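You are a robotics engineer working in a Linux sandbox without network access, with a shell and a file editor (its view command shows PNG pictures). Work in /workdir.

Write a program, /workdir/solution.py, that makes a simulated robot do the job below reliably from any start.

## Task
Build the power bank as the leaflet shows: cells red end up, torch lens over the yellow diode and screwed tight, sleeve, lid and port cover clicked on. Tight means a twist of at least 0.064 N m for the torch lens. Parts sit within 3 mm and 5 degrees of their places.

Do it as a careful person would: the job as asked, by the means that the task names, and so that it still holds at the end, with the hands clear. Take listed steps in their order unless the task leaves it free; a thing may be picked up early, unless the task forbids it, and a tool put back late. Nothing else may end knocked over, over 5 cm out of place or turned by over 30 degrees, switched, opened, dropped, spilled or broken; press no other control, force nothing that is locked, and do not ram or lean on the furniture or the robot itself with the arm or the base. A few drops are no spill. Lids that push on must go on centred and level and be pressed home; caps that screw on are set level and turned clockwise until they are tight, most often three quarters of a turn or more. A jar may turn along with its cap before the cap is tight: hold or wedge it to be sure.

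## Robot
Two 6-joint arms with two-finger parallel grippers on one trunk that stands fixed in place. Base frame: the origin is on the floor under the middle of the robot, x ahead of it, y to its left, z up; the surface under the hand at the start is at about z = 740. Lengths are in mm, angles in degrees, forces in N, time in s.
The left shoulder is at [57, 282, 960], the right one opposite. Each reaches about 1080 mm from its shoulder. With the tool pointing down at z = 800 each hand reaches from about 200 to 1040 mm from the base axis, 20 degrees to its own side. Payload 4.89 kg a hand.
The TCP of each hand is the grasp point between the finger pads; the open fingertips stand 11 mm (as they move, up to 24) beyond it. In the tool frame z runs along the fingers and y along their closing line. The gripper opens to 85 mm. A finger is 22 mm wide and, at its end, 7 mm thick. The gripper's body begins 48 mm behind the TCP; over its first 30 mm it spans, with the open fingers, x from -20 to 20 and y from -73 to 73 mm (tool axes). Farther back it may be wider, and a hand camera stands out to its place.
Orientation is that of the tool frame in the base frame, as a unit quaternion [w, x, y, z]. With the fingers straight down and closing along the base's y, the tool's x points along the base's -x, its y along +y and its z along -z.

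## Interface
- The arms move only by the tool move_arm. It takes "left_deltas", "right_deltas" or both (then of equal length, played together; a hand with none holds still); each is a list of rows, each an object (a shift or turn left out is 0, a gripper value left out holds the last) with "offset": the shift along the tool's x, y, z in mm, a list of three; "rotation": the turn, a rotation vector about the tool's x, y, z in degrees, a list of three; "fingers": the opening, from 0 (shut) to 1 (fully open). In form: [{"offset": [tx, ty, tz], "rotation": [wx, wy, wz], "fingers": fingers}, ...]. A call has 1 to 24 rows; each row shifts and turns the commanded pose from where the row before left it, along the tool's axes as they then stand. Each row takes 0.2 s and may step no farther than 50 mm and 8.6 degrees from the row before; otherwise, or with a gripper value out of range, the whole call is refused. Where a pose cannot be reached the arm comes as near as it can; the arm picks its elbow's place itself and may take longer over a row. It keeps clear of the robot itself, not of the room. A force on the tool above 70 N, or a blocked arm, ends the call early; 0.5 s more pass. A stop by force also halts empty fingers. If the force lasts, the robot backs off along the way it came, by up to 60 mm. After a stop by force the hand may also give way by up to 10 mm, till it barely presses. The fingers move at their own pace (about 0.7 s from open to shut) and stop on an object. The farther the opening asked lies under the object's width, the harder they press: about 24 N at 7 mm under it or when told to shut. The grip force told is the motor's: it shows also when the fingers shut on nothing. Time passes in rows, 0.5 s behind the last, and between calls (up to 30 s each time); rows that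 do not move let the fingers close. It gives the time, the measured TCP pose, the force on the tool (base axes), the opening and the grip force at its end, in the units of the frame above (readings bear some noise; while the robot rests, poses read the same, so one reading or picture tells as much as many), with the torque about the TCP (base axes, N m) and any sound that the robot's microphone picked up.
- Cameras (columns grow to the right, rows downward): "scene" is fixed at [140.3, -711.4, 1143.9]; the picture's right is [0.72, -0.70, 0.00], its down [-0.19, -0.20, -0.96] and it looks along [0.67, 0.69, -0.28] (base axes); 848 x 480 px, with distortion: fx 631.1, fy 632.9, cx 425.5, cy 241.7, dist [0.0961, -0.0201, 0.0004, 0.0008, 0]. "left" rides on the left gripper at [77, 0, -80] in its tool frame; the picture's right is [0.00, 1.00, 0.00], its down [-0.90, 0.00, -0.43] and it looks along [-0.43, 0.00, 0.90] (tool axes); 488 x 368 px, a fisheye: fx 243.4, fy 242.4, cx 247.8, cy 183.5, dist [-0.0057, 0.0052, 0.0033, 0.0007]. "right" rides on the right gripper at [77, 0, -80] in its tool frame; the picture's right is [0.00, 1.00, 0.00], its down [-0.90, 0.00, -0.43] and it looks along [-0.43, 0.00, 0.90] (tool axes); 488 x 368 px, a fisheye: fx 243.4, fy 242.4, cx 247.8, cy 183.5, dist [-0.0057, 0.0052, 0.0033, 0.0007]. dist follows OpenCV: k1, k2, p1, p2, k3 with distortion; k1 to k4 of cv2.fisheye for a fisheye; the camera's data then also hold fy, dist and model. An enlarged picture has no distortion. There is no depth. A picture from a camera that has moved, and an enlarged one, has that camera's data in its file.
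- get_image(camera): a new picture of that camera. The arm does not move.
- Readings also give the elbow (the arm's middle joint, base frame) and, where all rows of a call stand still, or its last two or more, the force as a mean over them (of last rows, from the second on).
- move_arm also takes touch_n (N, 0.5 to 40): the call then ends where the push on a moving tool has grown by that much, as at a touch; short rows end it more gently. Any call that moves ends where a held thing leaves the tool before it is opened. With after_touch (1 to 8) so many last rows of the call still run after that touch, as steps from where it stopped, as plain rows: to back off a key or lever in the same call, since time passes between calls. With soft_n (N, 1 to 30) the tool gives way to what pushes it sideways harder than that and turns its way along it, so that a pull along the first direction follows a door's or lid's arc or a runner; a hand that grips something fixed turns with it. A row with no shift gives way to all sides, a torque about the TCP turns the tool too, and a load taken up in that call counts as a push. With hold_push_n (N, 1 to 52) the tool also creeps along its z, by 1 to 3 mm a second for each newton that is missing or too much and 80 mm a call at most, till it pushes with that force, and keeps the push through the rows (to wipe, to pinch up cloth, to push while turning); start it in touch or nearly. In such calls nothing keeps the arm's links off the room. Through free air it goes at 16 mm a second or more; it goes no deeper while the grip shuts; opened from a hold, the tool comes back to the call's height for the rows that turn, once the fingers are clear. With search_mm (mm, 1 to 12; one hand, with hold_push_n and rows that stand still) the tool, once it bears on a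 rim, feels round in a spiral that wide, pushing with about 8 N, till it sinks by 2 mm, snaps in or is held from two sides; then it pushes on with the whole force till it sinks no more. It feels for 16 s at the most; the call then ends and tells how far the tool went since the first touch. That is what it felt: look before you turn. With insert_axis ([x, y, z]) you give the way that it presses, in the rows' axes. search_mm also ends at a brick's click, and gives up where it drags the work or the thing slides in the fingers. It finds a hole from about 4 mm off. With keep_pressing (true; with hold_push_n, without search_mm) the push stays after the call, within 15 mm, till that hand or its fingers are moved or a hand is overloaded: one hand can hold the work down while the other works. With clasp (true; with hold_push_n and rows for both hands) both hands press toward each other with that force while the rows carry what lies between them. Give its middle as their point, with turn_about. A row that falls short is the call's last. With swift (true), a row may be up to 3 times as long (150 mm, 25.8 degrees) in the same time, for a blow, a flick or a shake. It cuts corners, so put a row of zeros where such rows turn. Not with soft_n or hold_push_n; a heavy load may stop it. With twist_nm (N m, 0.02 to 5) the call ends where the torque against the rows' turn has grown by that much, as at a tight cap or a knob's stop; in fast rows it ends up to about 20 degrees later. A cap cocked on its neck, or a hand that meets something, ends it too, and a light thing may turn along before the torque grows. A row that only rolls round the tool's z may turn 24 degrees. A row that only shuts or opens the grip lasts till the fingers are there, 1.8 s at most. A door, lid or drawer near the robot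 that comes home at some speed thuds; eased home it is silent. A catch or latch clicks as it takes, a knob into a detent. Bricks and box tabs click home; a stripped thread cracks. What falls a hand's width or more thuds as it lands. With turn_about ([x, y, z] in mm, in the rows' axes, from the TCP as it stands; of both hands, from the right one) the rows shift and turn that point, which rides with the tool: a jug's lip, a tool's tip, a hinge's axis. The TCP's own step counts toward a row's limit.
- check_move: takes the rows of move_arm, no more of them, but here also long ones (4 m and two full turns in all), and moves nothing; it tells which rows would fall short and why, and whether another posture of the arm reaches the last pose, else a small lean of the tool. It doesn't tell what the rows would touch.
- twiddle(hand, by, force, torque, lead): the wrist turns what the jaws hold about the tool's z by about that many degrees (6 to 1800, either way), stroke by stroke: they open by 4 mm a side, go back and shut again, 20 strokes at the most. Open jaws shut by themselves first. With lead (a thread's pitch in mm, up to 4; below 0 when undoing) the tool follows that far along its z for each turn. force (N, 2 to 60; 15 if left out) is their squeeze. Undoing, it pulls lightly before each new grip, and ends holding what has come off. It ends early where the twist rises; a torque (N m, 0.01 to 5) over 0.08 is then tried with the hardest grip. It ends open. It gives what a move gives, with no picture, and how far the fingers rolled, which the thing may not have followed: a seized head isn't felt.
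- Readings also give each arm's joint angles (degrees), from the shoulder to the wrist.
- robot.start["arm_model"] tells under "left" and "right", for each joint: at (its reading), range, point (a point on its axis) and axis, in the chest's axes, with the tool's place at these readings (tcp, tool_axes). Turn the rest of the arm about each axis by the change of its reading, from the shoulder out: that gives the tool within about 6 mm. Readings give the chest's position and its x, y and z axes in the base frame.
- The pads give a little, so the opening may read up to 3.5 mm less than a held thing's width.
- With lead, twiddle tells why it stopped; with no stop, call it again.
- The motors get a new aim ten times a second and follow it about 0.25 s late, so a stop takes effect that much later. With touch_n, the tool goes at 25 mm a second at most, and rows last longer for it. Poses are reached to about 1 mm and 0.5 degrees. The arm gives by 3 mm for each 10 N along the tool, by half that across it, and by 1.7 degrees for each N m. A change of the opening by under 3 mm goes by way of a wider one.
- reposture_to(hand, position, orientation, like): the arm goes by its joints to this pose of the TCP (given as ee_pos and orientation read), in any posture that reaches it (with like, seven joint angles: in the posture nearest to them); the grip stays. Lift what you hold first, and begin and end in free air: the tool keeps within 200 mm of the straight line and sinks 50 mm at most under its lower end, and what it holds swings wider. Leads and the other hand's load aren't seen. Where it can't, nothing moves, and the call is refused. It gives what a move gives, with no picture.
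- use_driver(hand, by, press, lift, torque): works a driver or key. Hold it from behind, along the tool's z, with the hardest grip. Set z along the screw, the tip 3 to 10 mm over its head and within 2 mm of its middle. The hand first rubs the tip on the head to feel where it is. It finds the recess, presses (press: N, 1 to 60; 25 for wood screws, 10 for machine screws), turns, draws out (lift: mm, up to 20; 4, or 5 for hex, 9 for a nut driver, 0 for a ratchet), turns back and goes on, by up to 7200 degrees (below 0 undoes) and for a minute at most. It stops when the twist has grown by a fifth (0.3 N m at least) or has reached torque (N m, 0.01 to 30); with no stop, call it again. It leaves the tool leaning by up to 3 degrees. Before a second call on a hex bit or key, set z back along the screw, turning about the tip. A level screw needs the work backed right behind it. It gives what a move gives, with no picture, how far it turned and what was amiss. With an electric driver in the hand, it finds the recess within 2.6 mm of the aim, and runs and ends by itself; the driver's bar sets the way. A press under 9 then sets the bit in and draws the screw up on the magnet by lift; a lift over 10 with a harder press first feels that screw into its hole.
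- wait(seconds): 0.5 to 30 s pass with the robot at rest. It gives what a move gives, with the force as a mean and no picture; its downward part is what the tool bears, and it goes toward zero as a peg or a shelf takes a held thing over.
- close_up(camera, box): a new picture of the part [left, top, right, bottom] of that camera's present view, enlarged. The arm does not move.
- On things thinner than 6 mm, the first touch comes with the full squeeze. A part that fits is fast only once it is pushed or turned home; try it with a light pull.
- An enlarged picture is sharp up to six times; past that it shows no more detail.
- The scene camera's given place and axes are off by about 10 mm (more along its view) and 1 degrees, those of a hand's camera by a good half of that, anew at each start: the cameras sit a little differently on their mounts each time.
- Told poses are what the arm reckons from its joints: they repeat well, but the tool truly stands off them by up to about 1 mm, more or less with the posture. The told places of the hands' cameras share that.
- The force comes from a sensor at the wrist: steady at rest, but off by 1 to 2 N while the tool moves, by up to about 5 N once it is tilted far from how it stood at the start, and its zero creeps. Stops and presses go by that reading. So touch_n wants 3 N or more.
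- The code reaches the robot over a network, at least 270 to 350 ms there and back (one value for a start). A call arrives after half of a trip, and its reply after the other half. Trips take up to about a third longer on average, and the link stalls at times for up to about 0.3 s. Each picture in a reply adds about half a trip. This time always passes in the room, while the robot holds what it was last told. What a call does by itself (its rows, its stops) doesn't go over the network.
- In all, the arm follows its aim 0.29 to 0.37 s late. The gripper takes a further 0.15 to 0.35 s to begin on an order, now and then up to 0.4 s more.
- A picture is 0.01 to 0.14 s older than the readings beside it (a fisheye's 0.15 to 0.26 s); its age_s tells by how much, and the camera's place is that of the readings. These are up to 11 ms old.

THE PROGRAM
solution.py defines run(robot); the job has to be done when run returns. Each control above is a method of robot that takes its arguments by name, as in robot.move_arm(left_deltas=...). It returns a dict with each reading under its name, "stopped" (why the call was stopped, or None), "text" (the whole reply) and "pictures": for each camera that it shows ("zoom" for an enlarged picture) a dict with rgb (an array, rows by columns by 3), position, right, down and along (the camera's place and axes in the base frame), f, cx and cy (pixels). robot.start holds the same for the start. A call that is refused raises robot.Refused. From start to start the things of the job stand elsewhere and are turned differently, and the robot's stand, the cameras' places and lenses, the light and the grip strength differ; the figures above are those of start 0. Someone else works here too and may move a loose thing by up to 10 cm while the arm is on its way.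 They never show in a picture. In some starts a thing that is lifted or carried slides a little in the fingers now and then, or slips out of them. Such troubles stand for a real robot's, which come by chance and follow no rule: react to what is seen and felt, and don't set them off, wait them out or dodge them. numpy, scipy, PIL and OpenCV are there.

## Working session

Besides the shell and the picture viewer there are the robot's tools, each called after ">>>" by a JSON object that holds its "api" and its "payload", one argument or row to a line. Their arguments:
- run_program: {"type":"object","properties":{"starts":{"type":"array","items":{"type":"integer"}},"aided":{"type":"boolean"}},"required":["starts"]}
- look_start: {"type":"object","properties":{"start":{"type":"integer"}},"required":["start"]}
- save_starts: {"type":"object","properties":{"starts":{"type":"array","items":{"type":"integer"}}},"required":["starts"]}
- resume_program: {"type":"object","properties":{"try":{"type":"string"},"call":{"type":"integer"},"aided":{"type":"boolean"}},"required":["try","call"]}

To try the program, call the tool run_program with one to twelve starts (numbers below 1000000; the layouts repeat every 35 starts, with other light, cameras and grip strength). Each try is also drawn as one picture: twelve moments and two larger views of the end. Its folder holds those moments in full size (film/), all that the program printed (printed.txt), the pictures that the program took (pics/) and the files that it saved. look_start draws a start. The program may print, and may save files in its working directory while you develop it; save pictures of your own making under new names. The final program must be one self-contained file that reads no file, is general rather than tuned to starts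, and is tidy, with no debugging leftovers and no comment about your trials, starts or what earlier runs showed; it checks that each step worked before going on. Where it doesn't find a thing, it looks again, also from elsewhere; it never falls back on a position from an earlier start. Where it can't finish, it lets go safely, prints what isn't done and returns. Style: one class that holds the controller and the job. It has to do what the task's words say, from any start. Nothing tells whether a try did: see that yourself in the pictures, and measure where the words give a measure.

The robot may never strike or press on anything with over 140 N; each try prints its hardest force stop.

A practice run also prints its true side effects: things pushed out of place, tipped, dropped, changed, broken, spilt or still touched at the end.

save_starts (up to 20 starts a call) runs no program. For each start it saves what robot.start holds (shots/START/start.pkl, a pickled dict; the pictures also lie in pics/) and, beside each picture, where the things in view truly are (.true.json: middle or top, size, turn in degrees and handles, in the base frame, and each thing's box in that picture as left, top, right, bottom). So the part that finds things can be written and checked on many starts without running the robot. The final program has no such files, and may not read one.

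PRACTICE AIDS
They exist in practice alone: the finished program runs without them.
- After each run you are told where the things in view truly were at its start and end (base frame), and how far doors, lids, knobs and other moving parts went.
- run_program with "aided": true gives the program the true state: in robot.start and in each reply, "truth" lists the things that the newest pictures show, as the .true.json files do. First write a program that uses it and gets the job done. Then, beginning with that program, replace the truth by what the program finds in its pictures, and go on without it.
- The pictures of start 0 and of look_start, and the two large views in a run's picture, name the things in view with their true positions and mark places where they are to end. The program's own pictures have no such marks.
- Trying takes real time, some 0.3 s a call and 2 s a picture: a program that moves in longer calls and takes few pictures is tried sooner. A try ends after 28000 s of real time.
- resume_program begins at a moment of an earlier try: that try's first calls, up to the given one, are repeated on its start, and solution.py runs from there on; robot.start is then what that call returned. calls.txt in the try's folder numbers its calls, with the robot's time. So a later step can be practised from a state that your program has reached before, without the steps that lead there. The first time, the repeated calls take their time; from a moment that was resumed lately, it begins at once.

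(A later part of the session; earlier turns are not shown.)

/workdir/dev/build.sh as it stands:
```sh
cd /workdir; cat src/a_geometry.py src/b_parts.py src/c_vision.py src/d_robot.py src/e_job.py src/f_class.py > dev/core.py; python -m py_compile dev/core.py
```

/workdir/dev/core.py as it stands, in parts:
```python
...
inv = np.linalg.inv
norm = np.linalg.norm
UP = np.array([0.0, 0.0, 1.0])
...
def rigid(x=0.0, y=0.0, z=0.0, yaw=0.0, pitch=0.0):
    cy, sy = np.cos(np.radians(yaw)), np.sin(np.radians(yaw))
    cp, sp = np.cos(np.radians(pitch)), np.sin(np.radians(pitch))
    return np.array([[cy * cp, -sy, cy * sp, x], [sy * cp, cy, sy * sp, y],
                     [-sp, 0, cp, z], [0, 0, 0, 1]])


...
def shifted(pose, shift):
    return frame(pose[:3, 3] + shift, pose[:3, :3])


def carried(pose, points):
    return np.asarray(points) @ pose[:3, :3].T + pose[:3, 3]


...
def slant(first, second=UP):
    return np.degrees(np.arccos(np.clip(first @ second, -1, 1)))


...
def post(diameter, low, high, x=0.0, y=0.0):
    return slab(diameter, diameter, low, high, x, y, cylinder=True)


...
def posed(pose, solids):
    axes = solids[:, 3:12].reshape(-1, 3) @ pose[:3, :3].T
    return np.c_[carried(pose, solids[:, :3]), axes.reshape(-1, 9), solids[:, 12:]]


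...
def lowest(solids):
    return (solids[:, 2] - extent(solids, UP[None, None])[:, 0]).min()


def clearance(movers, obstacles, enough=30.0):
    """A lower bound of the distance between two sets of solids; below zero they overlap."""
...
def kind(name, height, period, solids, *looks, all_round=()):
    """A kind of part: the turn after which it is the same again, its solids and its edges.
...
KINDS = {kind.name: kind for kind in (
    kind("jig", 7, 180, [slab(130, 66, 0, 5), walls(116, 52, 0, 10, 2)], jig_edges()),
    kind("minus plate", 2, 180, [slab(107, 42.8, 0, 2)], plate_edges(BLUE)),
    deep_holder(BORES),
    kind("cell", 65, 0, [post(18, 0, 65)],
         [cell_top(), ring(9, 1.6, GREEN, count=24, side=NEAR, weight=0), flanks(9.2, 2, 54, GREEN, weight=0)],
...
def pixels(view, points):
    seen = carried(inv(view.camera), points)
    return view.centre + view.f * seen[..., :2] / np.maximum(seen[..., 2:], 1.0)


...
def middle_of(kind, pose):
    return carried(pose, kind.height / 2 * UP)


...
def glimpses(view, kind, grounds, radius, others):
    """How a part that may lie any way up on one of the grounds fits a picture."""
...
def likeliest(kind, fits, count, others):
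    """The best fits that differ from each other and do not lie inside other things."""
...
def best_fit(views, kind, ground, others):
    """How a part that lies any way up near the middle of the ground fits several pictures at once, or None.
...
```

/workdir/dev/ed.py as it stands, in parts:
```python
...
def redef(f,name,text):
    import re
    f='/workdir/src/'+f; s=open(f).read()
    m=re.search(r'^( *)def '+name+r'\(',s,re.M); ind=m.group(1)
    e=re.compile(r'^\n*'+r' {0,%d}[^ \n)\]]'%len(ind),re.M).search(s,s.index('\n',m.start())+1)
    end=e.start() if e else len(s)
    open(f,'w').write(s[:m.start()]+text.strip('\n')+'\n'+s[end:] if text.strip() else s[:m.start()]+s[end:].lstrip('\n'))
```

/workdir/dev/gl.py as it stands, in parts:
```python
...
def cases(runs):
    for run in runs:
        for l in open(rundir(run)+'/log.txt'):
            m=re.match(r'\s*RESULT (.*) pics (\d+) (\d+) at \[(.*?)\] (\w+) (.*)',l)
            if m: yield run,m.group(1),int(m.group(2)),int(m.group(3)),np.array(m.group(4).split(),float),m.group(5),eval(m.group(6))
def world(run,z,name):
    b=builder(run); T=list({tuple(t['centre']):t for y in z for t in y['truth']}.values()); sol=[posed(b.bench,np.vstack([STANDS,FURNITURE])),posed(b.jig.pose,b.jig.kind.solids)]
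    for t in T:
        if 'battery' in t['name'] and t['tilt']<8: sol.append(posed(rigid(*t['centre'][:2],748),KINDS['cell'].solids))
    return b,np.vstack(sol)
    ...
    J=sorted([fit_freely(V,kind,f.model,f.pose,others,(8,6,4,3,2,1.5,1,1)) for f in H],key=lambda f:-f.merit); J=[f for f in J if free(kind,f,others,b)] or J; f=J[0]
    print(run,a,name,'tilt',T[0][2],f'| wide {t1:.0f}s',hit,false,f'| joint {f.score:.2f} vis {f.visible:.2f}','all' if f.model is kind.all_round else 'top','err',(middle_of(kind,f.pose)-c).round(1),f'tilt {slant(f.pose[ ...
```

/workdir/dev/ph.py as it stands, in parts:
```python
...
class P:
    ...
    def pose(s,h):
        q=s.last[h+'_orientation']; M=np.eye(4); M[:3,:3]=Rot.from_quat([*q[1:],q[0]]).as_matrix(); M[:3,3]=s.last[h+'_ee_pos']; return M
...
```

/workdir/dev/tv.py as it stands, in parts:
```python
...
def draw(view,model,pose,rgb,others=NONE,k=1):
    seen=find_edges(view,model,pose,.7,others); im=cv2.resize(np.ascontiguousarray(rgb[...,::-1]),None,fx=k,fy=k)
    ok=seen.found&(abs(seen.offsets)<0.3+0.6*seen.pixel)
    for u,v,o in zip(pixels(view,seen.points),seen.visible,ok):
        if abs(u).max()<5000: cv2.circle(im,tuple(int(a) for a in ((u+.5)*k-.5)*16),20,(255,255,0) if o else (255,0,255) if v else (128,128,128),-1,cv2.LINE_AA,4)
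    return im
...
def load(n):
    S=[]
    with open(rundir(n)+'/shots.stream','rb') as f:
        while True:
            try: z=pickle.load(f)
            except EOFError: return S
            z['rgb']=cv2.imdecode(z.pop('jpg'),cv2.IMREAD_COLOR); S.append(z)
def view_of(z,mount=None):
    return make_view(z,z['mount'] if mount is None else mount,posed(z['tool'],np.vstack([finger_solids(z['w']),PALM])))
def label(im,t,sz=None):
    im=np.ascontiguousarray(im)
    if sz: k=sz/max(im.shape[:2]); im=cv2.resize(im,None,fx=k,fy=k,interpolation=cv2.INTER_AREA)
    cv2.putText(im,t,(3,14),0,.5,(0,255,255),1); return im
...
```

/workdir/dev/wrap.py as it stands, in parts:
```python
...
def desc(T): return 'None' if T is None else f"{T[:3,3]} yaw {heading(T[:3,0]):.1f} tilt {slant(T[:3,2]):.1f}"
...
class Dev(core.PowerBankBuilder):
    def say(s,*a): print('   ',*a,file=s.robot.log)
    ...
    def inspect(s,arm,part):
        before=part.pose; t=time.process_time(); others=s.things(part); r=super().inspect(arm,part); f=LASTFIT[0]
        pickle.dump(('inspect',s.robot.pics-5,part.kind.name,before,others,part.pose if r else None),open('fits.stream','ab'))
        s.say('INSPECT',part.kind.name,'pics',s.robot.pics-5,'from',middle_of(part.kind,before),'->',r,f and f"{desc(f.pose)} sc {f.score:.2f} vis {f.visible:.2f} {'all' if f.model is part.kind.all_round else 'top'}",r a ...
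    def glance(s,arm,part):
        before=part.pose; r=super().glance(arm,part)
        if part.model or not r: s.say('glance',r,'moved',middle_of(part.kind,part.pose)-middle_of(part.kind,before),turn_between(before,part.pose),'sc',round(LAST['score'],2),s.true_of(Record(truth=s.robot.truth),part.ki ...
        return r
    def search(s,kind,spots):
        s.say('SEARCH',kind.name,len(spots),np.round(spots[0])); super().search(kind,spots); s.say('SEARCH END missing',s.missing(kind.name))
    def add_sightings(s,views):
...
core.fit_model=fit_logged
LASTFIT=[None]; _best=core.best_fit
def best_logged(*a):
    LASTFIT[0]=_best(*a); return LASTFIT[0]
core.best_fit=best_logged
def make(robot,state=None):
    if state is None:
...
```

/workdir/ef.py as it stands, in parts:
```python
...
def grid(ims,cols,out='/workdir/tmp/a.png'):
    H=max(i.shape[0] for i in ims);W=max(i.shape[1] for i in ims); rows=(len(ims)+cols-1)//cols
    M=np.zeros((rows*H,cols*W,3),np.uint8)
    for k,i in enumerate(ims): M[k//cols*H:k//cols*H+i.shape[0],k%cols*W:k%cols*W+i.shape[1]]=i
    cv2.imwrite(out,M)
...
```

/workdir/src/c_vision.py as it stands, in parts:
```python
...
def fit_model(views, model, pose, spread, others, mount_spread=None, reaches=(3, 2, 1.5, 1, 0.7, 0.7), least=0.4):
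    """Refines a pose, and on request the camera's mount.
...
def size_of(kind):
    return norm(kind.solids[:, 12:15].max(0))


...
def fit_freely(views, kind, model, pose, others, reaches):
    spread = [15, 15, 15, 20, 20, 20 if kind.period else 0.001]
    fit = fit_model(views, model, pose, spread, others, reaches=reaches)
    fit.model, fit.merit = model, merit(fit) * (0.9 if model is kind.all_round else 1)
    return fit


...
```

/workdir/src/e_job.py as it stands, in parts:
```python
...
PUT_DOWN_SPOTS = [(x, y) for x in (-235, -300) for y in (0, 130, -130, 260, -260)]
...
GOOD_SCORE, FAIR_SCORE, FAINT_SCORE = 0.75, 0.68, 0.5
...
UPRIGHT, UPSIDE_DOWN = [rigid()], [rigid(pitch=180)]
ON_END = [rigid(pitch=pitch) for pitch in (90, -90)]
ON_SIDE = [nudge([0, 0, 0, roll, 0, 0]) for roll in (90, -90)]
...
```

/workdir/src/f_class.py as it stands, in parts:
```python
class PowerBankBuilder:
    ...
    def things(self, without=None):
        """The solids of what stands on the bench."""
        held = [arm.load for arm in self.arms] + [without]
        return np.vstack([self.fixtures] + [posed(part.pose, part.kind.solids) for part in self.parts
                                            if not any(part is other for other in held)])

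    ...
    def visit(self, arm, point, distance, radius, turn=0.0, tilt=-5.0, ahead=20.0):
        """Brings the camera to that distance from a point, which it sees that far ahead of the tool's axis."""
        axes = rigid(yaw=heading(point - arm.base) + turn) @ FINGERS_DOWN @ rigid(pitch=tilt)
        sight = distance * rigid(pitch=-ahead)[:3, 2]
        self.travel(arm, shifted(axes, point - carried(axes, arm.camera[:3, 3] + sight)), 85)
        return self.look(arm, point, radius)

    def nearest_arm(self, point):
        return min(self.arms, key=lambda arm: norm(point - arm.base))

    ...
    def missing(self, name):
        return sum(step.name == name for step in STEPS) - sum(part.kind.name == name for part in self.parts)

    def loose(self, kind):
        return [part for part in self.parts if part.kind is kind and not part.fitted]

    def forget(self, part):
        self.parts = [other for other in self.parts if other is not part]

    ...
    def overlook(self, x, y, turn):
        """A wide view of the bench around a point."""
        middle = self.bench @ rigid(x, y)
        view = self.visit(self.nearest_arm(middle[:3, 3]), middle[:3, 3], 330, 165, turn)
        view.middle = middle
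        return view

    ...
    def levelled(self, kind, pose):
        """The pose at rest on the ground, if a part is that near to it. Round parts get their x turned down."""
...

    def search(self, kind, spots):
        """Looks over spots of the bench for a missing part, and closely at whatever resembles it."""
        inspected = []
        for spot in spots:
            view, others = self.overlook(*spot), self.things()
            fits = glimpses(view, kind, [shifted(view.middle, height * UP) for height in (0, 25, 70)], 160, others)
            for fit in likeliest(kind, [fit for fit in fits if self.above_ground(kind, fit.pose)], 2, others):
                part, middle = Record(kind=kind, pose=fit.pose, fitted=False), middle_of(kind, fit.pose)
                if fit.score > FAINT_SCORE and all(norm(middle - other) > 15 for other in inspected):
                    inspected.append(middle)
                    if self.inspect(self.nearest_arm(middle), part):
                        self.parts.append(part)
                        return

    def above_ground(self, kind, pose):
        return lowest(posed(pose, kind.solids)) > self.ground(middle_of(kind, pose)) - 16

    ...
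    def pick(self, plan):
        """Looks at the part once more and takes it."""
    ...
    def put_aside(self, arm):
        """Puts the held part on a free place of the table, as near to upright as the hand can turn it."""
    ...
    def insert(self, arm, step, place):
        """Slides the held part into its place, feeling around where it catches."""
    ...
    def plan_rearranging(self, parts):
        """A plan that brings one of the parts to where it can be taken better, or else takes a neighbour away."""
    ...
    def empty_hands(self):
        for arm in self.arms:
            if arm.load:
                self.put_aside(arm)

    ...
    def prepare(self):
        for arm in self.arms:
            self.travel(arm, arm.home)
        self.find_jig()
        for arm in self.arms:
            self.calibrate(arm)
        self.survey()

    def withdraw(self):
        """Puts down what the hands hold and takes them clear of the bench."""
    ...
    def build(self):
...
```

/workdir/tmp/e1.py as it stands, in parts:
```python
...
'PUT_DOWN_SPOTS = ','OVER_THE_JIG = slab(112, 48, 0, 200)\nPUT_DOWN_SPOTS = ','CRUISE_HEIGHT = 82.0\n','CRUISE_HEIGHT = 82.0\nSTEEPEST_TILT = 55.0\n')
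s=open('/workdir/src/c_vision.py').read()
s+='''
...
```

```bash
cd /workdir/dev; cat > gv2.py <<'E'
"""draw wide glimpses and the joint fit for parts without truth: gv2.py cols size run:pic ..."""
from gl import *
ims=[]
for a in sys.argv[3:]:
    run,n=a.split(':'); n=int(n); S=load(run); _,name,a0,e,at,state,T=[c for c in cases([run]) if c[2]==n][0]; kind=KINDS[name]; b,others=world(run,S[n:e+1],name); v=view_of(S[n]); t=time.time()
    G=likeliest(kind,[f for f in glimpses(v,kind,[rigid(*at,748+h) for h in (0,25,70)],160,others) if b.above_ground(kind,f.pose)],3,others); t=time.time()-t
    rgb=S[n]['rgb']
    for f in G: rgb=draw(v,f.model,f.pose,rgb,others)[...,::-1]
    im=np.ascontiguousarray(rgb[...,::-1])
    for f in G:
        m=middle_of(kind,f.pose); j=best_fit([view_of(z) for z in S[n:e+1]],kind,rigid(*m[:2],max(748,m[2]-20)),others)
        print(a,name,f'{t:.0f}s wide {f.score:.2f}',m.round(),f'tilt {slant(f.pose[:3,2]):.0f}','joint',j and f"{j.score:.2f} {middle_of(kind,j.pose).round()} tilt {slant(j.pose[:3,2]):.0f} {'all' if j.model is kind.all_round else 'top'}",flush=True)
        cv2.putText(im,f"{f.score:.2f}{'a' if f.model is kind.all_round else 't'} z{m[2]:.0f}",tuple(map(int,pixels(v,m)+(10,0))),0,.5,(0,0,255),2)
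    ims.append(label(im,a+name,int(sys.argv[2])))
grid(ims,int(sys.argv[1]))
E
export OMP_NUM_THREADS=1; time python gv2.py 4 480 32/9:26 32/18:26 32/13:29 32/0:50 32/0:30 32/21:71 32/9:58 32/13:65 32/0:34 32/13:55 32/21:58 32/9:62
```

```text
32/9:26 lid 16s wide 0.95 [882.   5. 862.] tilt 46 joint 0.60 [970.  25. 785.] tilt 42 all
32/9:26 lid 16s wide 0.84 [888.  22. 857.] tilt 44 joint 0.57 [971.  29. 784.] tilt 42 all
32/9:26 lid 16s wide 0.83 [891.  27. 854.] tilt 44 joint 0.44 [916.  21. 825.] tilt 42 all
32/18:26 lid 16s wide 0.92 [776. 142. 820.] tilt 2 joint 0.88 [781. 141. 815.] tilt 1 top
32/18:26 lid 16s wide 0.90 [696. 203. 831.] tilt 178 joint 0.75 [709. 177. 790.] tilt 61 all
32/18:26 lid 16s wide 0.64 [745. 185. 824.] tilt 4 joint 0.61 [751. 182. 814.] tilt 1 top
32/13:29 lid 17s wide 0.72 [914. 101. 757.] tilt 2 joint 0.73 [914. 100. 756.] tilt 2 top
32/13:29 lid 17s wide 0.84 [898.  77. 886.] tilt 53 joint 0.54 [899.  86. 891.] tilt 124 all
32/13:29 lid 17s wide 0.80 [901.  85. 881.] tilt 53 joint 0.48 [927.  56. 847.] tilt 51 all
32/0:50 lid 15s wide 0.98 [865. -45. 770.] tilt 18 joint 0.80 [866. -45. 770.] tilt 26 top
32/0:50 lid 15s wide 0.86 [861. -48. 778.] tilt 22 joint 0.80 [866. -45. 770.] tilt 26 top
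32/0:50 lid 15s wide 0.87 [870. -42. 892.] tilt 51 joint 0.43 [869. -16. 893.] tilt 46 all
32/0:30 torch lens 10s wide 1.00 [874. -52. 781.] tilt 21 joint 0.74 [884. -46. 765.] tilt 26 all
32/0:30 torch lens 10s wide 1.00 [881. -43. 775.] tilt 67 joint 0.79 [884. -46. 766.] tilt 34 all
32/0:30 torch lens 10s wide 1.00 [885. -44. 764.] tilt 38 joint 0.74 [882. -45. 767.] tilt 29 all
32/21:71 torch lens 10s wide 0.88 [ 901. -173.  788.] tilt 11 joint 0.49 [ 890. -180.  758.] tilt 20 top
32/21:71 torch lens 10s wide 0.88 [ 778. -175.  870.] tilt 77 joint 0.71 [ 776. -154.  936.] tilt 79 all
32/21:71 torch lens 10s wide 0.81 [ 770. -137.  875.] tilt 80 joint 0.67 [ 752. -160.  984.] tilt 74 top
32/9:58 torch lens 10s wide 0.92 [ 813. -144.  904.] tilt 118 joint 0.54 [ 801. -160.  937.] tilt 63 all
32/9:58 torch lens 10s wide 0.85 [802. -78. 904.] tilt 115 joint 0.54 [778. -54. 937.] tilt 73 all
32/9:58 torch lens 10s wide 0.83 [ 807. -107.  896.] tilt 65 joint 0.45 [804. -98. 903.] tilt 65 all
32/13:65 torch lens 11s wide 0.79 [ 872. -190.  744.] tilt 7 joint 0.67 [ 866. -191.  753.] tilt 7 top
32/13:65 torch lens 11s wide 0.78 [ 911. -106.  756.] tilt 44 joint 0.67 [ 837. -229.  910.] tilt 63 top
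32/13:65 torch lens 11s wide 0.83 [816. -91. 866.] tilt 62 joint 0.53 [821. -85. 858.] tilt 58 all
32/0:34 port cover 17s wide 1.00 [ 897. -165.  761.] tilt 27 joint 1.00 [ 900. -165.  757.] tilt 21 top
32/0:34 port cover 17s wide 0.92 [ 897. -165.  762.] tilt 137 joint 1.00 [ 900. -165.  757.] tilt 21 top
32/0:34 port cover 17s wide 0.92 [ 898. -165.  760.] tilt 152 joint 1.00 [ 900. -165.  757.] tilt 22 top
32/13:55 port cover 16s wide 0.87 [ 795. -174.  880.] tilt 65 joint 0.46 [ 841. -171.  835.] tilt 59 all
32/13:55 port cover 16s wide 0.85 [ 816. -147.  850.] tilt 59 joint 0.47 [ 830. -116.  863.] tilt 113 all
32/13:55 port cover 16s wide 0.79 [ 833. -171.  815.] tilt 21 joint 0.67 [ 865. -114.  763.] tilt 13 top
32/21:58 port cover 16s wide 0.77 [ 833. -335.  790.] tilt 18 joint 0.55 [ 841. -348.  756.] tilt 33 top
32/21:58 port cover 16s wide 0.73 [ 846. -335.  788.] tilt 15 joint 0.62 [ 863. -304.  766.] tilt 106 all
32/21:58 port cover 16s wide 0.82 [ 821. -313.  863.] tilt 86 joint 0.51 [ 823. -327.  853.] tilt 51 top
32/9:62 port cover 16s wide 0.91 [905.  -2. 886.] tilt 64 joint 0.68 [813.  36. 957.] tilt 49 all
32/9:62 port cover 16s wide 0.80 [ 830. -147.  799.] tilt 18 joint 0.49 [ 847. -156.  751.] tilt 7 top
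32/9:62 port cover 16s wide 0.91 [851. -22. 779.] tilt 87 joint 0.59 [853. -21. 778.] tilt 49 all
real	6m14.087s
user	6m13.783s
sys	0m0.380s
```

View /workdir/tmp/a.png

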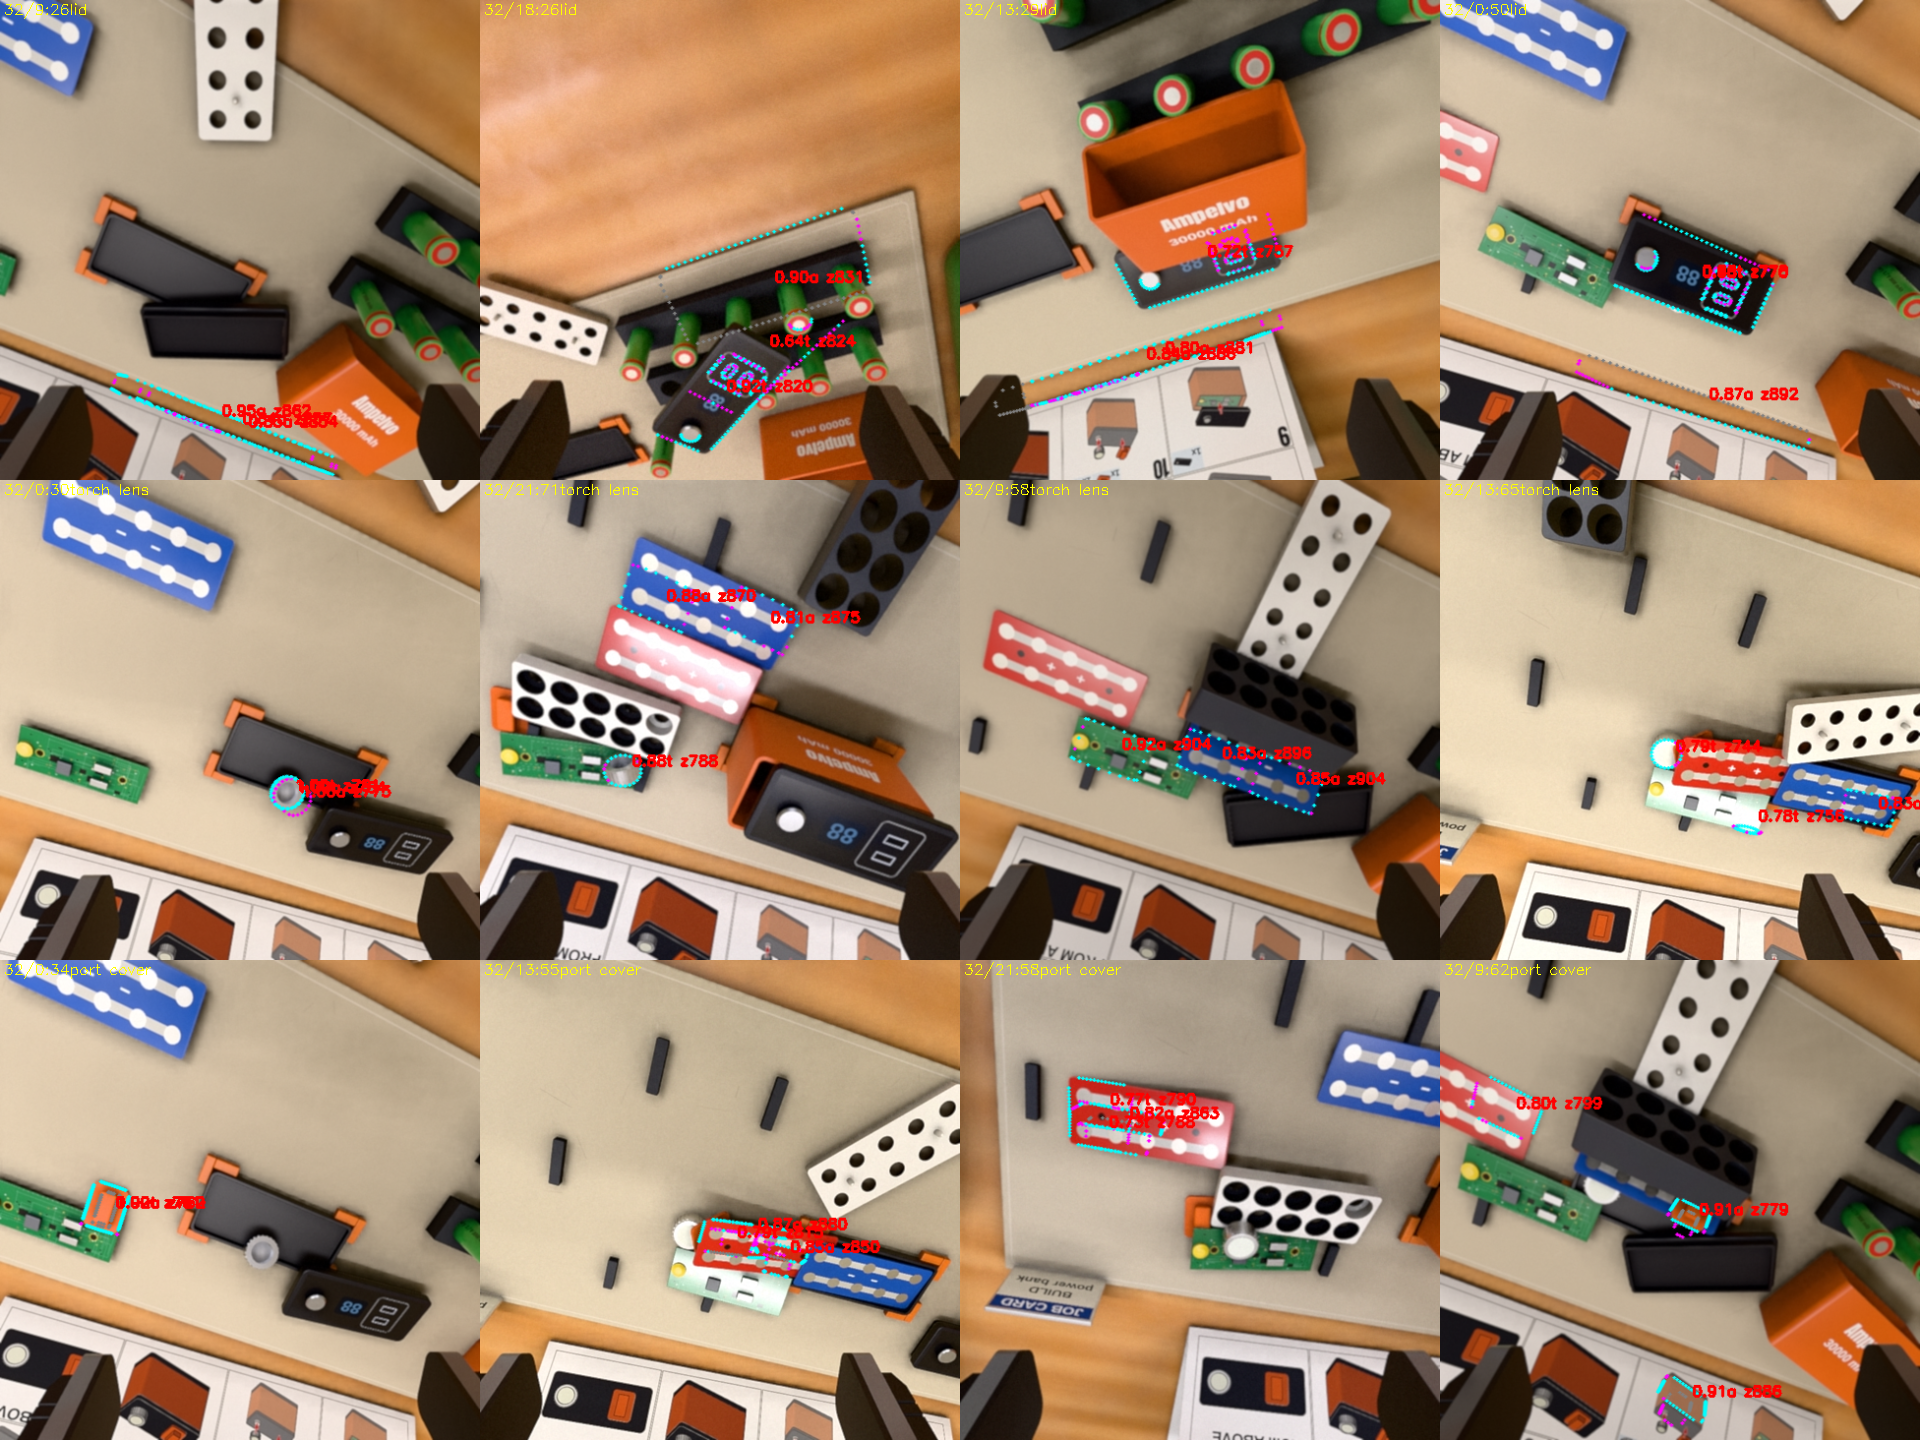

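```bash
cd /workdir; cat > tmp/e5.py <<'E'
import sys; sys.path.insert(0,'/workdir/dev')
from ed import *
redef('c_vision.py','likeliest','')
redef('c_vision.py','best_fit','''
def score_if_rocking(views, fit, others):
    """The score of a lying round part, which may have rolled a little from picture to picture."""
    singles = [fit_model([view], fit.model, fit.pose, [2, 2, 0.3, 1, 1, 0.001], others, reaches=(4, 3, 2, 1.5, 1, 1))
               for view in views]
    return max(fit.score, np.median([single.score for single in singles]) - 0.05)
''')
s=open('/workdir/src/c_vision.py').read().rstrip('\n')+'\n\n\n'; open('/workdir/src/c_vision.py','w').write(s)
F='f_class.py'
redef(F,'above_ground','')
redef(F,'inspect','''
    def likeliest(self, part, fits, count, play):
        """The best fits that differ from each other and in which a part rests on something, within that play."""
        kind, others, chosen = part.kind, self.things(part), []
        for fit in sorted(fits, key=lambda fit: -fit.merit):
            solids, middle = posed(fit.pose, kind.solids), middle_of(kind, fit.pose)
            height = lowest(solids) - self.ground(middle)
            resting = -play < height < 20 + play or height > 0 and clearance(solids, others[len(self.fixtures):]) < play
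            new = all(norm(middle - middle_of(kind, other.pose)) > 6 or slant(fit.pose[:3, 2], other.pose[:3, 2]) > 15
                      for other in chosen)
            if len(chosen) < count and resting and new and clearance(solids, others) > -7:
                chosen.append(fit)
        return chosen

    def examine(self, views, part):
        """How a part, lying any way up near where it was thought to be, best fits several pictures at once."""
        kind, others, middle = part.kind, self.things(part), middle_of(part.kind, part.pose)
        ground = rigid(*middle[:2], max(self.ground(middle), middle[2] - 20))
        starts = self.likeliest(part, [fit for view in views for fit in glimpses(view, kind, [ground], 25, others)], 16, 20)
        fits = [fit_freely(views, kind, start.model, start.pose, others, (8, 6, 4, 3, 2, 1.5, 1, 1)) for start in starts]
        fit = next(iter(self.likeliest(part, fits, 1, 6)), None)
        if fit and not kind.period and 80 < slant(fit.pose[:3, 2]) < 100:
            fit.score = score_if_rocking(views, fit, others)
        return fit

    def inspect(self, arm, part):
        """Looks from several sides how a part lies; tells whether it is about where it was thought to be."""
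        middle, radius = middle_of(part.kind, part.pose), max(size_of(part.kind) + 30, 60)
        sides = ((-100, 0, 10), (-50, -5, 20), (0, -5, 20), (50, -5, 20), (100, 0, 10))
        fit = self.examine([self.visit(arm, middle, 220, radius, *side) for side in sides], part)
        if not fit or fit.score < FAIR_SCORE:
            return False
        part.pose, part.model = self.levelled(part.kind, fit.pose), fit.model
        return True
''')
redef(F,'search','''
    def search(self, kind, spots):
        """Looks over spots of the bench for a missing part, and closely at whatever resembles it."""
        part, inspected = Record(kind=kind, fitted=False), []
        for spot in spots:
            view = self.overlook(*spot)
            fits = glimpses(view, kind, [shifted(view.middle, height * UP) for height in (0, 25, 70)], 160, self.things())
            for fit in self.likeliest(part, fits, 2, 20):
                part.pose, middle = fit.pose, middle_of(kind, fit.pose)
                if fit.score > FAINT_SCORE and all(norm(middle - other) > 15 for other in inspected):
                    inspected.append(middle)
                    if self.inspect(self.nearest_arm(middle), part):
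                        self.parts.append(part)
                        return
''')
s=open('/workdir/dev/wrap.py').read()
s=s.replace("LASTFIT=[None]; _best=core.best_fit\ndef best_logged(*a):\n    LASTFIT[0]=_best(*a); return LASTFIT[0]\ncore.best_fit=best_logged\n","LASTFIT=[None]\n")
s=s.replace("    def glance(s,arm,part):","""    def examine(s,views,part):
        LASTFIT[0]=super().examine(views,part); return LASTFIT[0]
    def likeliest(s,part,fits,count,play):
        r=super().likeliest(part,fits,count,play)
        if count==2: s.say('candidates',[f"{middle_of(part.kind,f.pose).round()} tilt {slant(f.pose[:3,2]):.0f} sc {f.score:.2f}" for f in r])
        return r
    def glance(s,arm,part):""")
s=s.replace("pickle.dump(('inspect',s.robot.pics-5,part.kind.name,before,others,part.pose if r else None),open('fits.stream','ab'))","pickle.dump((s.robot.pics-5,part.kind.name,before,s.bench,[(p.kind.name,p.pose) for p in s.parts if p is not part],part.pose if r else None),open('inspects.stream','ab'))")
s=s.replace("        s.say('SEARCH',kind.name","        pickle.dump((s.robot.pics,kind.name,spots,s.bench,[(p.kind.name,p.pose) for p in s.parts]),open('searches.stream','ab')); s.say('SEARCH',kind.name")
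open('/workdir/dev/wrap.py','w').write(s)
E
python tmp/e5.py; sh dev/build.sh; sed -n '/def glimpses/,$p' src/c_vision.py | tail -22
cat > dev/mode_drops.py <<'E'
def sab(part):
    key=(b.steps_done,)
    first=key not in done; done.add(key)
    return spy.rng.random()<(P.get(part.kind.name,.6) if first else .05)
done=set(); P={'cell':.35}; spy.sabotage=sab
b.build()
E
cat > dev/mode_flip.py <<'E'
b.prepare()
def turn_to(part,turns,blind):
    spots=[b.bench@rigid(x,y,-8) for x,y in PUT_DOWN_SPOTS]; others=np.vstack([posed(p.pose,p.kind.solids) for p in b.parts])
    spots=[s for s in spots if clearance(posed(s,post(2*size_of(part.kind)+30,0,80)),others)>0][:3]
    places=np.array([s@rigid(yaw=y)@resting(part.kind,t) for t in turns for s in spots for y in range(0,360,30)])
    plan=b.plan(part,places,False)
    if not plan: b.say('NOPLAN'); return False
    if blind: b.glance=lambda a,p:True
    try: b.pick(plan)
    finally:
        if blind: del b.glance
    b.places_aside=lambda k:[places]
    try: b.put_aside(plan.arm)
    finally: del b.places_aside
    return True
def peek(part):
    keep=part.pose; b.say('EXPECT',desc(keep),middle_of(part.kind,keep)); arm=b.nearest_arm(keep[:3,3])
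    ok=b.inspect(arm,part)
    if not ok or slant(part.pose[:3,2],keep[:3,2])>40: part.pose=keep; return False
    return True
for name in ORDER:
    part=b.loose(KINDS[name])[0]
    try:
        b.say('#### FLIP',name)
        turn_to(part,UPRIGHT,False); peek(part)
        if name in('plus plate','circuit board','minus plate'):
            turn_to(part,UPRIGHT,False); peek(part); continue
        turn_to(part,ON_END,True); peek(part)
        if name=='sleeve': turn_to(part,ON_SIDE,True)
        elif name!='cell': turn_to(part,UPSIDE_DOWN,True) or turn_to(part,[rigid(pitch=160),rigid(pitch=-160)],True)
        peek(part)
        b.say('#### RECOVER',name)
        b.forget(part); b.last_seen=part.pose[:3,3]+(30,30,0)
        for i in range(6):
            try:
                b.empty_hands()
                if b.last_seen is not None:
                    x,y,_=carried(inv(b.bench),b.last_seen); b.last_seen=None; b.search(part.kind,[(x,y,t) for t in (0,60,-60)])
                    if b.missing(name): break
                    part=b.parts[-1]
                if slant(part.pose[:3,2])<8: b.say('UPRIGHT AGAIN',b.inspect(b.nearest_arm(part.pose[:3,3]),part)); break
                plan=b.plan_rearranging([part]); b.pick(plan); b.put_aside(plan.arm)
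            except InterruptedError as e: b.say('TROUBLE',e)
    except (InterruptedError,RuntimeError) as e: b.say('TROUBLE',e); b.empty_hands()
b.withdraw()
E
cat > dev/mode.py <<'E'
start=int(os.getcwd().split('start')[-1].split('/')[0]) if 'start' in os.getcwd() else -1
print('cwd',os.getcwd())
if start==0: ORDER=['torch lens','port cover','lid','plus plate']; exec(open('/workdir/dev/mode_flip.py').read())
else: exec(open('/workdir/dev/mode_drops.py').read())
E
cat runs/032_start0/printed.txt | head -3; ls -la /tmp | head -20
```

```text
    leans = [(0, 0, 0)] + ([(0, 22, 0), (0, -22, 0), (22, 0, 0), (-22, 0, 0)] if size_of(kind) > 40 else [])
    core, fits = grown(kind.solids, -min(kind.height / 4, 4)), []
    for (model, turn), ground in itertools.product(ways, grounds):
        rest = resting(kind, nudge([0, 0, 0, *turn]))
        flat, yaws, swings = model, np.arange(0, kind.period or 1, 5), leans
        if any(turn):
            flat = Record(edges=moved(rest, model.edges), height=1.5 * middle_of(kind, rest)[2], relief=100)
            yaws, swings = np.arange(0, 360, 6), leans + [(0, 0, 180)]
        proposed = [pose @ rest for pose in propose(view, flat, ground, radius, yaws, 30)]
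        free = [pose for pose in proposed if clearance(posed(shifted(pose, 8 * UP), core), others) > -3]
        fits += [fit_freely([view], kind, model, swung(kind, pose, swing @ rest[:3, :3]), others, (7, 5, 3, 2, 1.5, 1))
                 for pose in free[:4 if size_of(kind) > 40 else 10] for swing in swings]
    return fits


def score_if_rocking(views, fit, others):
    """The score of a lying round part, which may have rolled a little from picture to picture."""
    singles = [fit_model([view], fit.model, fit.pose, [2, 2, 0.3, 1, 1, 0.001], others, reaches=(4, 3, 2, 1.5, 1, 1))
               for view in views]
    return max(fit.score, np.median([single.score for single in singles]) - 0.05)


(test drop sleeve 3 )
(test drop lid 6 )
(test drop torch lens 10 )
total 364
drwxrwxrwt  4 root  root    4096 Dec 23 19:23 .
drwxr-xr-x 22 root  root    4096 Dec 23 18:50 ..
-rw-r--r--  1 agent agent 354004 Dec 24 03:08 .kept.list
drwx------  3 agent agent   4096 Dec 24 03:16 bash_jobs.1000
drwx--x--x  2 root  root    4096 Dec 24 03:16 bash_tool_daabcf3a-ac88-408d-bc7a-c6fb60282451
```

```bash
cd /workdir; python - <<'E'
import pickle,glob,json
D={}
for f in glob.glob('shots/*/start.pkl'):
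    s=pickle.load(open(f,'rb')); D[int(f.split('/')[1])]=list(map(float,s['right_ee_pos']))+list(map(float,s['left_ee_pos']))+list(map(float,s['pictures']['scene']['position']))
json.dump(D,open('dev/starts.json','w')); print(sorted(D))
E
cat > dev/which.py <<'E'
import json
_D=json.load(open('/workdir/dev/starts.json')); _k=np.r_[spy.start['right_ee_pos'],spy.start['left_ee_pos'],spy.start['pictures']['scene']['position']]
start=min(_D,key=lambda s:norm(_k-_D[s])); start=int(start) if norm(_k-_D[start])<1 else -1; print('start',start)
def mode(name): exec(open(f'/workdir/dev/mode_{name}.py').read(),globals())
E
cat > dev/mode.py <<'E'
exec(open('/workdir/dev/which.py').read())
if start==0: ORDER=['torch lens','port cover','lid','plus plate']; mode('flip')
else: mode('drops')
E
```

```text
[0, 1, 2, 3, 4, 5, 6, 7, 8, 9, 10, 11, 12, 13, 14, 15, 16, 17, 18, 19, 20, 21, 22, 23, 24, 25, 26, 27, 28, 29, 30, 31, 32, 33, 34]
```

>>> {"api": "run_program", "payload": {
  "starts": [0,13,17],
  "aided": true
}}

```text
start 0: the program ran to its end; ended at 1548 s after 462 calls; force stops 0; side effects: none; picture: runs/033_start0/film.png
truly, at the start (base frame, mm): minus plate middle [760.0, -200.0, 757.0], turned -90.0 degrees; deep cell holder middle [755.0, -356.0, 763.0], turned -87.0 degrees; battery cell middle [745.0, 255.0, 780.0], turned -90.0 degrees; battery cell middle [745.0, 213.0, 780.0], turned -43.0 degrees; battery cell middle [745.0, 171.0, 780.0], turned 4.0 degrees; battery cell middle [745.0, 129.0, 780.0], turned 51.0 degrees; battery cell middle [745.0, 87.0, 780.0], turned 98.0 degrees; battery cell middle [805.0, 255.0, 780.0], turned 145.0 degrees; battery cell middle [805.0, 213.0, 780.0], turned -168.0 degrees; battery cell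 middle [805.0, 171.0, 780.0], turned -121.0 degrees; battery cell middle [805.0, 129.0, 780.0], turned -74.0 degrees; battery cell middle [805.0, 87.0, 780.0], turned -27.0 degrees; shallow cell holder middle [634.0, -77.0, 750.0], turned 63.0 degrees; plus plate middle [842.0, -340.0, 757.0], turned -90.0 degrees; circuit board middle [925.0, -200.0, 760.0], turned -90.0 degrees; case sleeve middle [915.0, 240.0, 785.0], turned -90.0 degrees
truly, at the end (base frame, mm): minus plate middle [760.0, -200.0, 757.0], turned -90.0 degrees; deep cell holder middle [755.0, -356.0, 763.0], turned -87.0 degrees; battery cell middle [745.0, 255.0, 780.0], turned -90.0 degrees; battery cell middle [745.0, 213.0, 780.0], turned -43.0 degrees; battery cell middle [745.0, 171.0, 780.0], turned 4.0 degrees; battery cell middle [745.0, 129.0, 780.0], turned 51.0 degrees; battery cell middle [745.0, 87.0, 780.0], turned 98.0 degrees; battery cell middle [805.0, 255.0, 780.0], turned 145.0 degrees; battery cell middle [805.0, 213.0, 780.0], turned -168.0 degrees; battery cell middle [805.0, 171.0, 780.0], turned -121.0 degrees; battery cell middle [805.0, 129.0, 780.0], turned -74.0 degrees; battery cell middle [805.0, 87.0, 780.0], turned -27.0 degrees; shallow cell holder middle [634.0, -77.0, 750.0], turned 63.0 degrees; plus plate middle [565.0, 85.0, 741.0], turned 0.0 degrees; circuit board middle [925.0, -200.0, 760.0], turned -90.0 degrees; case sleeve middle [915.0, 240.0, 785.0], turned -90.0 degrees
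start 0
calls 462 pics 177 real s 1650 cpu 390

start 13: the program ran to its end; ended at 1799 s after 634 calls; force stops 0; side effects: none; picture: runs/033_start13/film.png
truly, at the start (base frame, mm): minus plate middle [760.0, -200.0, 757.0], turned -90.0 degrees; deep cell holder middle [660.0, -331.0, 760.0], turned 167.0 degrees; battery cell middle [745.0, 255.0, 780.0], turned -90.0 degrees; battery cell middle [745.0, 213.0, 780.0], turned -43.0 degrees; battery cell middle [745.0, 171.0, 780.0], turned 4.0 degrees; battery cell middle [745.0, 129.0, 780.0], turned 51.0 degrees; battery cell middle [745.0, 87.0, 780.0], turned 98.0 degrees; battery cell middle [805.0, 255.0, 780.0], turned 145.0 degrees; battery cell middle [805.0, 213.0, 780.0], turned -168.0 degrees; battery cell middle [805.0, 171.0, 780.0], turned -121.0 degrees; battery cell middle [805.0, 129.0, 780.0], turned -74.0 degrees; battery cell middle [805.0, 87.0, 780.0], turned -27.0 degrees; shallow cell holder middle [710.0, -85.0, 758.0], turned 164.0 degrees; plus plate middle [842.0, -340.0, 757.0], turned -90.0 degrees; circuit board middle [925.0, -200.0, 760.0], turned -90.0 degrees; case sleeve middle [915.0, 240.0, 785.0], turned -90.0 degrees
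truly, at the end (base frame, mm): minus plate middle [865.0, -45.0, 753.0], turned -90.0 degrees; deep cell holder middle [866.0, -46.0, 769.0], turned -90.0 degrees; battery cell middle [855.0, -67.0, 786.0], turned -120.0 degrees; battery cell middle [855.0, -24.0, 786.0], turned -25.0 degrees; battery cell middle [876.0, -88.0, 786.0], turned -19.0 degrees; battery cell middle [876.0, -46.0, 786.0], turned 64.0 degrees; battery cell middle [876.0, -2.0, 786.0], turned 88.0 degrees; battery cell middle [855.0, -46.0, 786.0], turned 116.0 degrees; battery cell middle [855.0, -3.0, 786.0], turned -153.0 degrees; battery cell middle [876.0, -67.0, 786.0], turned -154.0 degrees; battery cell middle [876.0, -24.0, 786.0], turned -78.0 degrees; battery cell middle [855.0, -89.0, 786.0], turned 12.0 degrees; shallow cell holder middle [866.0, -46.0, 819.0], turned -90.0 degrees; plus plate middle [855.0, -208.0, 749.0], turned -89.0 degrees; circuit board middle [925.0, -200.0, 760.0], turned -90.0 degrees; case sleeve middle [915.0, 240.0, 785.0], turned -90.0 degrees
start 13
(test drop minus plate 4 )
Trying again: the minus plate left the fingers.
(test drop deep holder 7 )
Trying again: the deep holder left the fingers.
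(test drop cell 7 )
Trying again: the cell left the fingers.
(test drop cell 1 )
Trying again: the cell left the fingers.
(test drop cell 2 )
Trying again: the cell left the fingers.
(test drop cell 4 )
Trying again: the cell left the fingers.
(test drop cell 3 )
Trying again: the cell left the fingers.
(test drop shallow holder 5 )
Trying again: the shallow holder left the fingers.
(test drop shallow holder 2 )
Trying again: the shallow holder left the fingers.
(test drop plus plate 7 )
Trying again: the plus plate left the fingers.
Trying again: the plus plate was not caught.
Trying again: the plus plate was not caught.
Trying again: the plus plate was not caught.
Trying again: the plus plate was not caught.
Trying again: the plus plate was not caught.
Trying again: the plus plate was not caught.
Trying again: the plus plate was not caught.
Trying again: the plus plate was not caught.
Trying again: the plus plate was not caught.
Trying again: the plus plate was not caught.
Trying again: the plus plate was not caught.
Trying again: the plus plate was not caught.
Trying again: the plus plate was not caught.
Stopped: the plus plate could not be fitted. Not done: plus plate, circuit board, sleeve, lid, torch lens, port cover.
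calls 634 pics 229 real s 1984 cpu 308

start 17: the program ran to its end; ended at 871 s after 325 calls; force stops 0; side effects: none; picture: runs/033_start17/film.png
truly, at the start (base frame, mm): minus plate middle [760.0, -200.0, 757.0], turned -90.0 degrees; deep cell holder middle [825.0, -195.0, 763.0], turned -86.0 degrees; battery cell middle [755.0, 297.0, 780.0], turned -66.0 degrees; battery cell middle [745.0, 213.0, 780.0], turned -43.0 degrees; battery cell middle [745.0, 171.0, 780.0], turned 4.0 degrees; battery cell middle [745.0, 129.0, 780.0], turned 51.0 degrees; battery cell middle [745.0, 87.0, 780.0], turned 98.0 degrees; battery cell middle [805.0, 255.0, 780.0], turned 145.0 degrees; battery cell middle [805.0, 213.0, 780.0], turned -168.0 degrees; battery cell middle [805.0, 171.0, 780.0], turned -121.0 degrees; battery cell middle [805.0, 129.0, 780.0], turned -74.0 degrees; battery cell middle [805.0, 87.0, 780.0], turned -27.0 degrees; shallow cell holder middle [694.0, -59.0, 756.0], turned 34.0 degrees; plus plate middle [842.0, -340.0, 757.0], turned -90.0 degrees; circuit board middle [925.0, -200.0, 760.0], turned -90.0 degrees; case sleeve middle [915.0, 240.0, 785.0], turned -90.0 degrees
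truly, at the end (base frame, mm): minus plate middle [811.0, -118.0, 769.0], turned -89.0 degrees; deep cell holder middle [825.0, -195.0, 763.0], turned -86.0 degrees; battery cell middle [755.0, 297.0, 780.0], turned -66.0 degrees; battery cell middle [745.0, 213.0, 780.0], turned -43.0 degrees; battery cell middle [745.0, 171.0, 780.0], turned 4.0 degrees; battery cell middle [745.0, 129.0, 780.0], turned 51.0 degrees; battery cell middle [745.0, 87.0, 780.0], turned 98.0 degrees; battery cell middle [805.0, 255.0, 780.0], turned 145.0 degrees; battery cell middle [805.0, 213.0, 780.0], turned -168.0 degrees; battery cell middle [805.0, 171.0, 780.0], turned -121.0 degrees; battery cell middle [805.0, 129.0, 780.0], turned -74.0 degrees; battery cell middle [805.0, 87.0, 780.0], turned -27.0 degrees; shallow cell holder middle [694.0, -59.0, 756.0], turned 34.0 degrees; plus plate middle [842.0, -340.0, 757.0], turned -90.0 degrees; circuit board middle [925.0, -200.0, 760.0], turned -90.0 degrees; case sleeve middle [915.0, 240.0, 785.0], turned -90.0 degrees
start 17
(test drop minus plate 7 )
Trying again: the minus plate left the fingers.
Stopped: the minus plate was not found. Not done: minus plate, deep holder, cell, cell, cell, cell, cell, cell, cell, cell, cell, cell, shallow holder, plus plate, circuit board, sleeve, lid, torch lens, port cover.
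calls 325 pics 147 real s 1000 cpu 168
```

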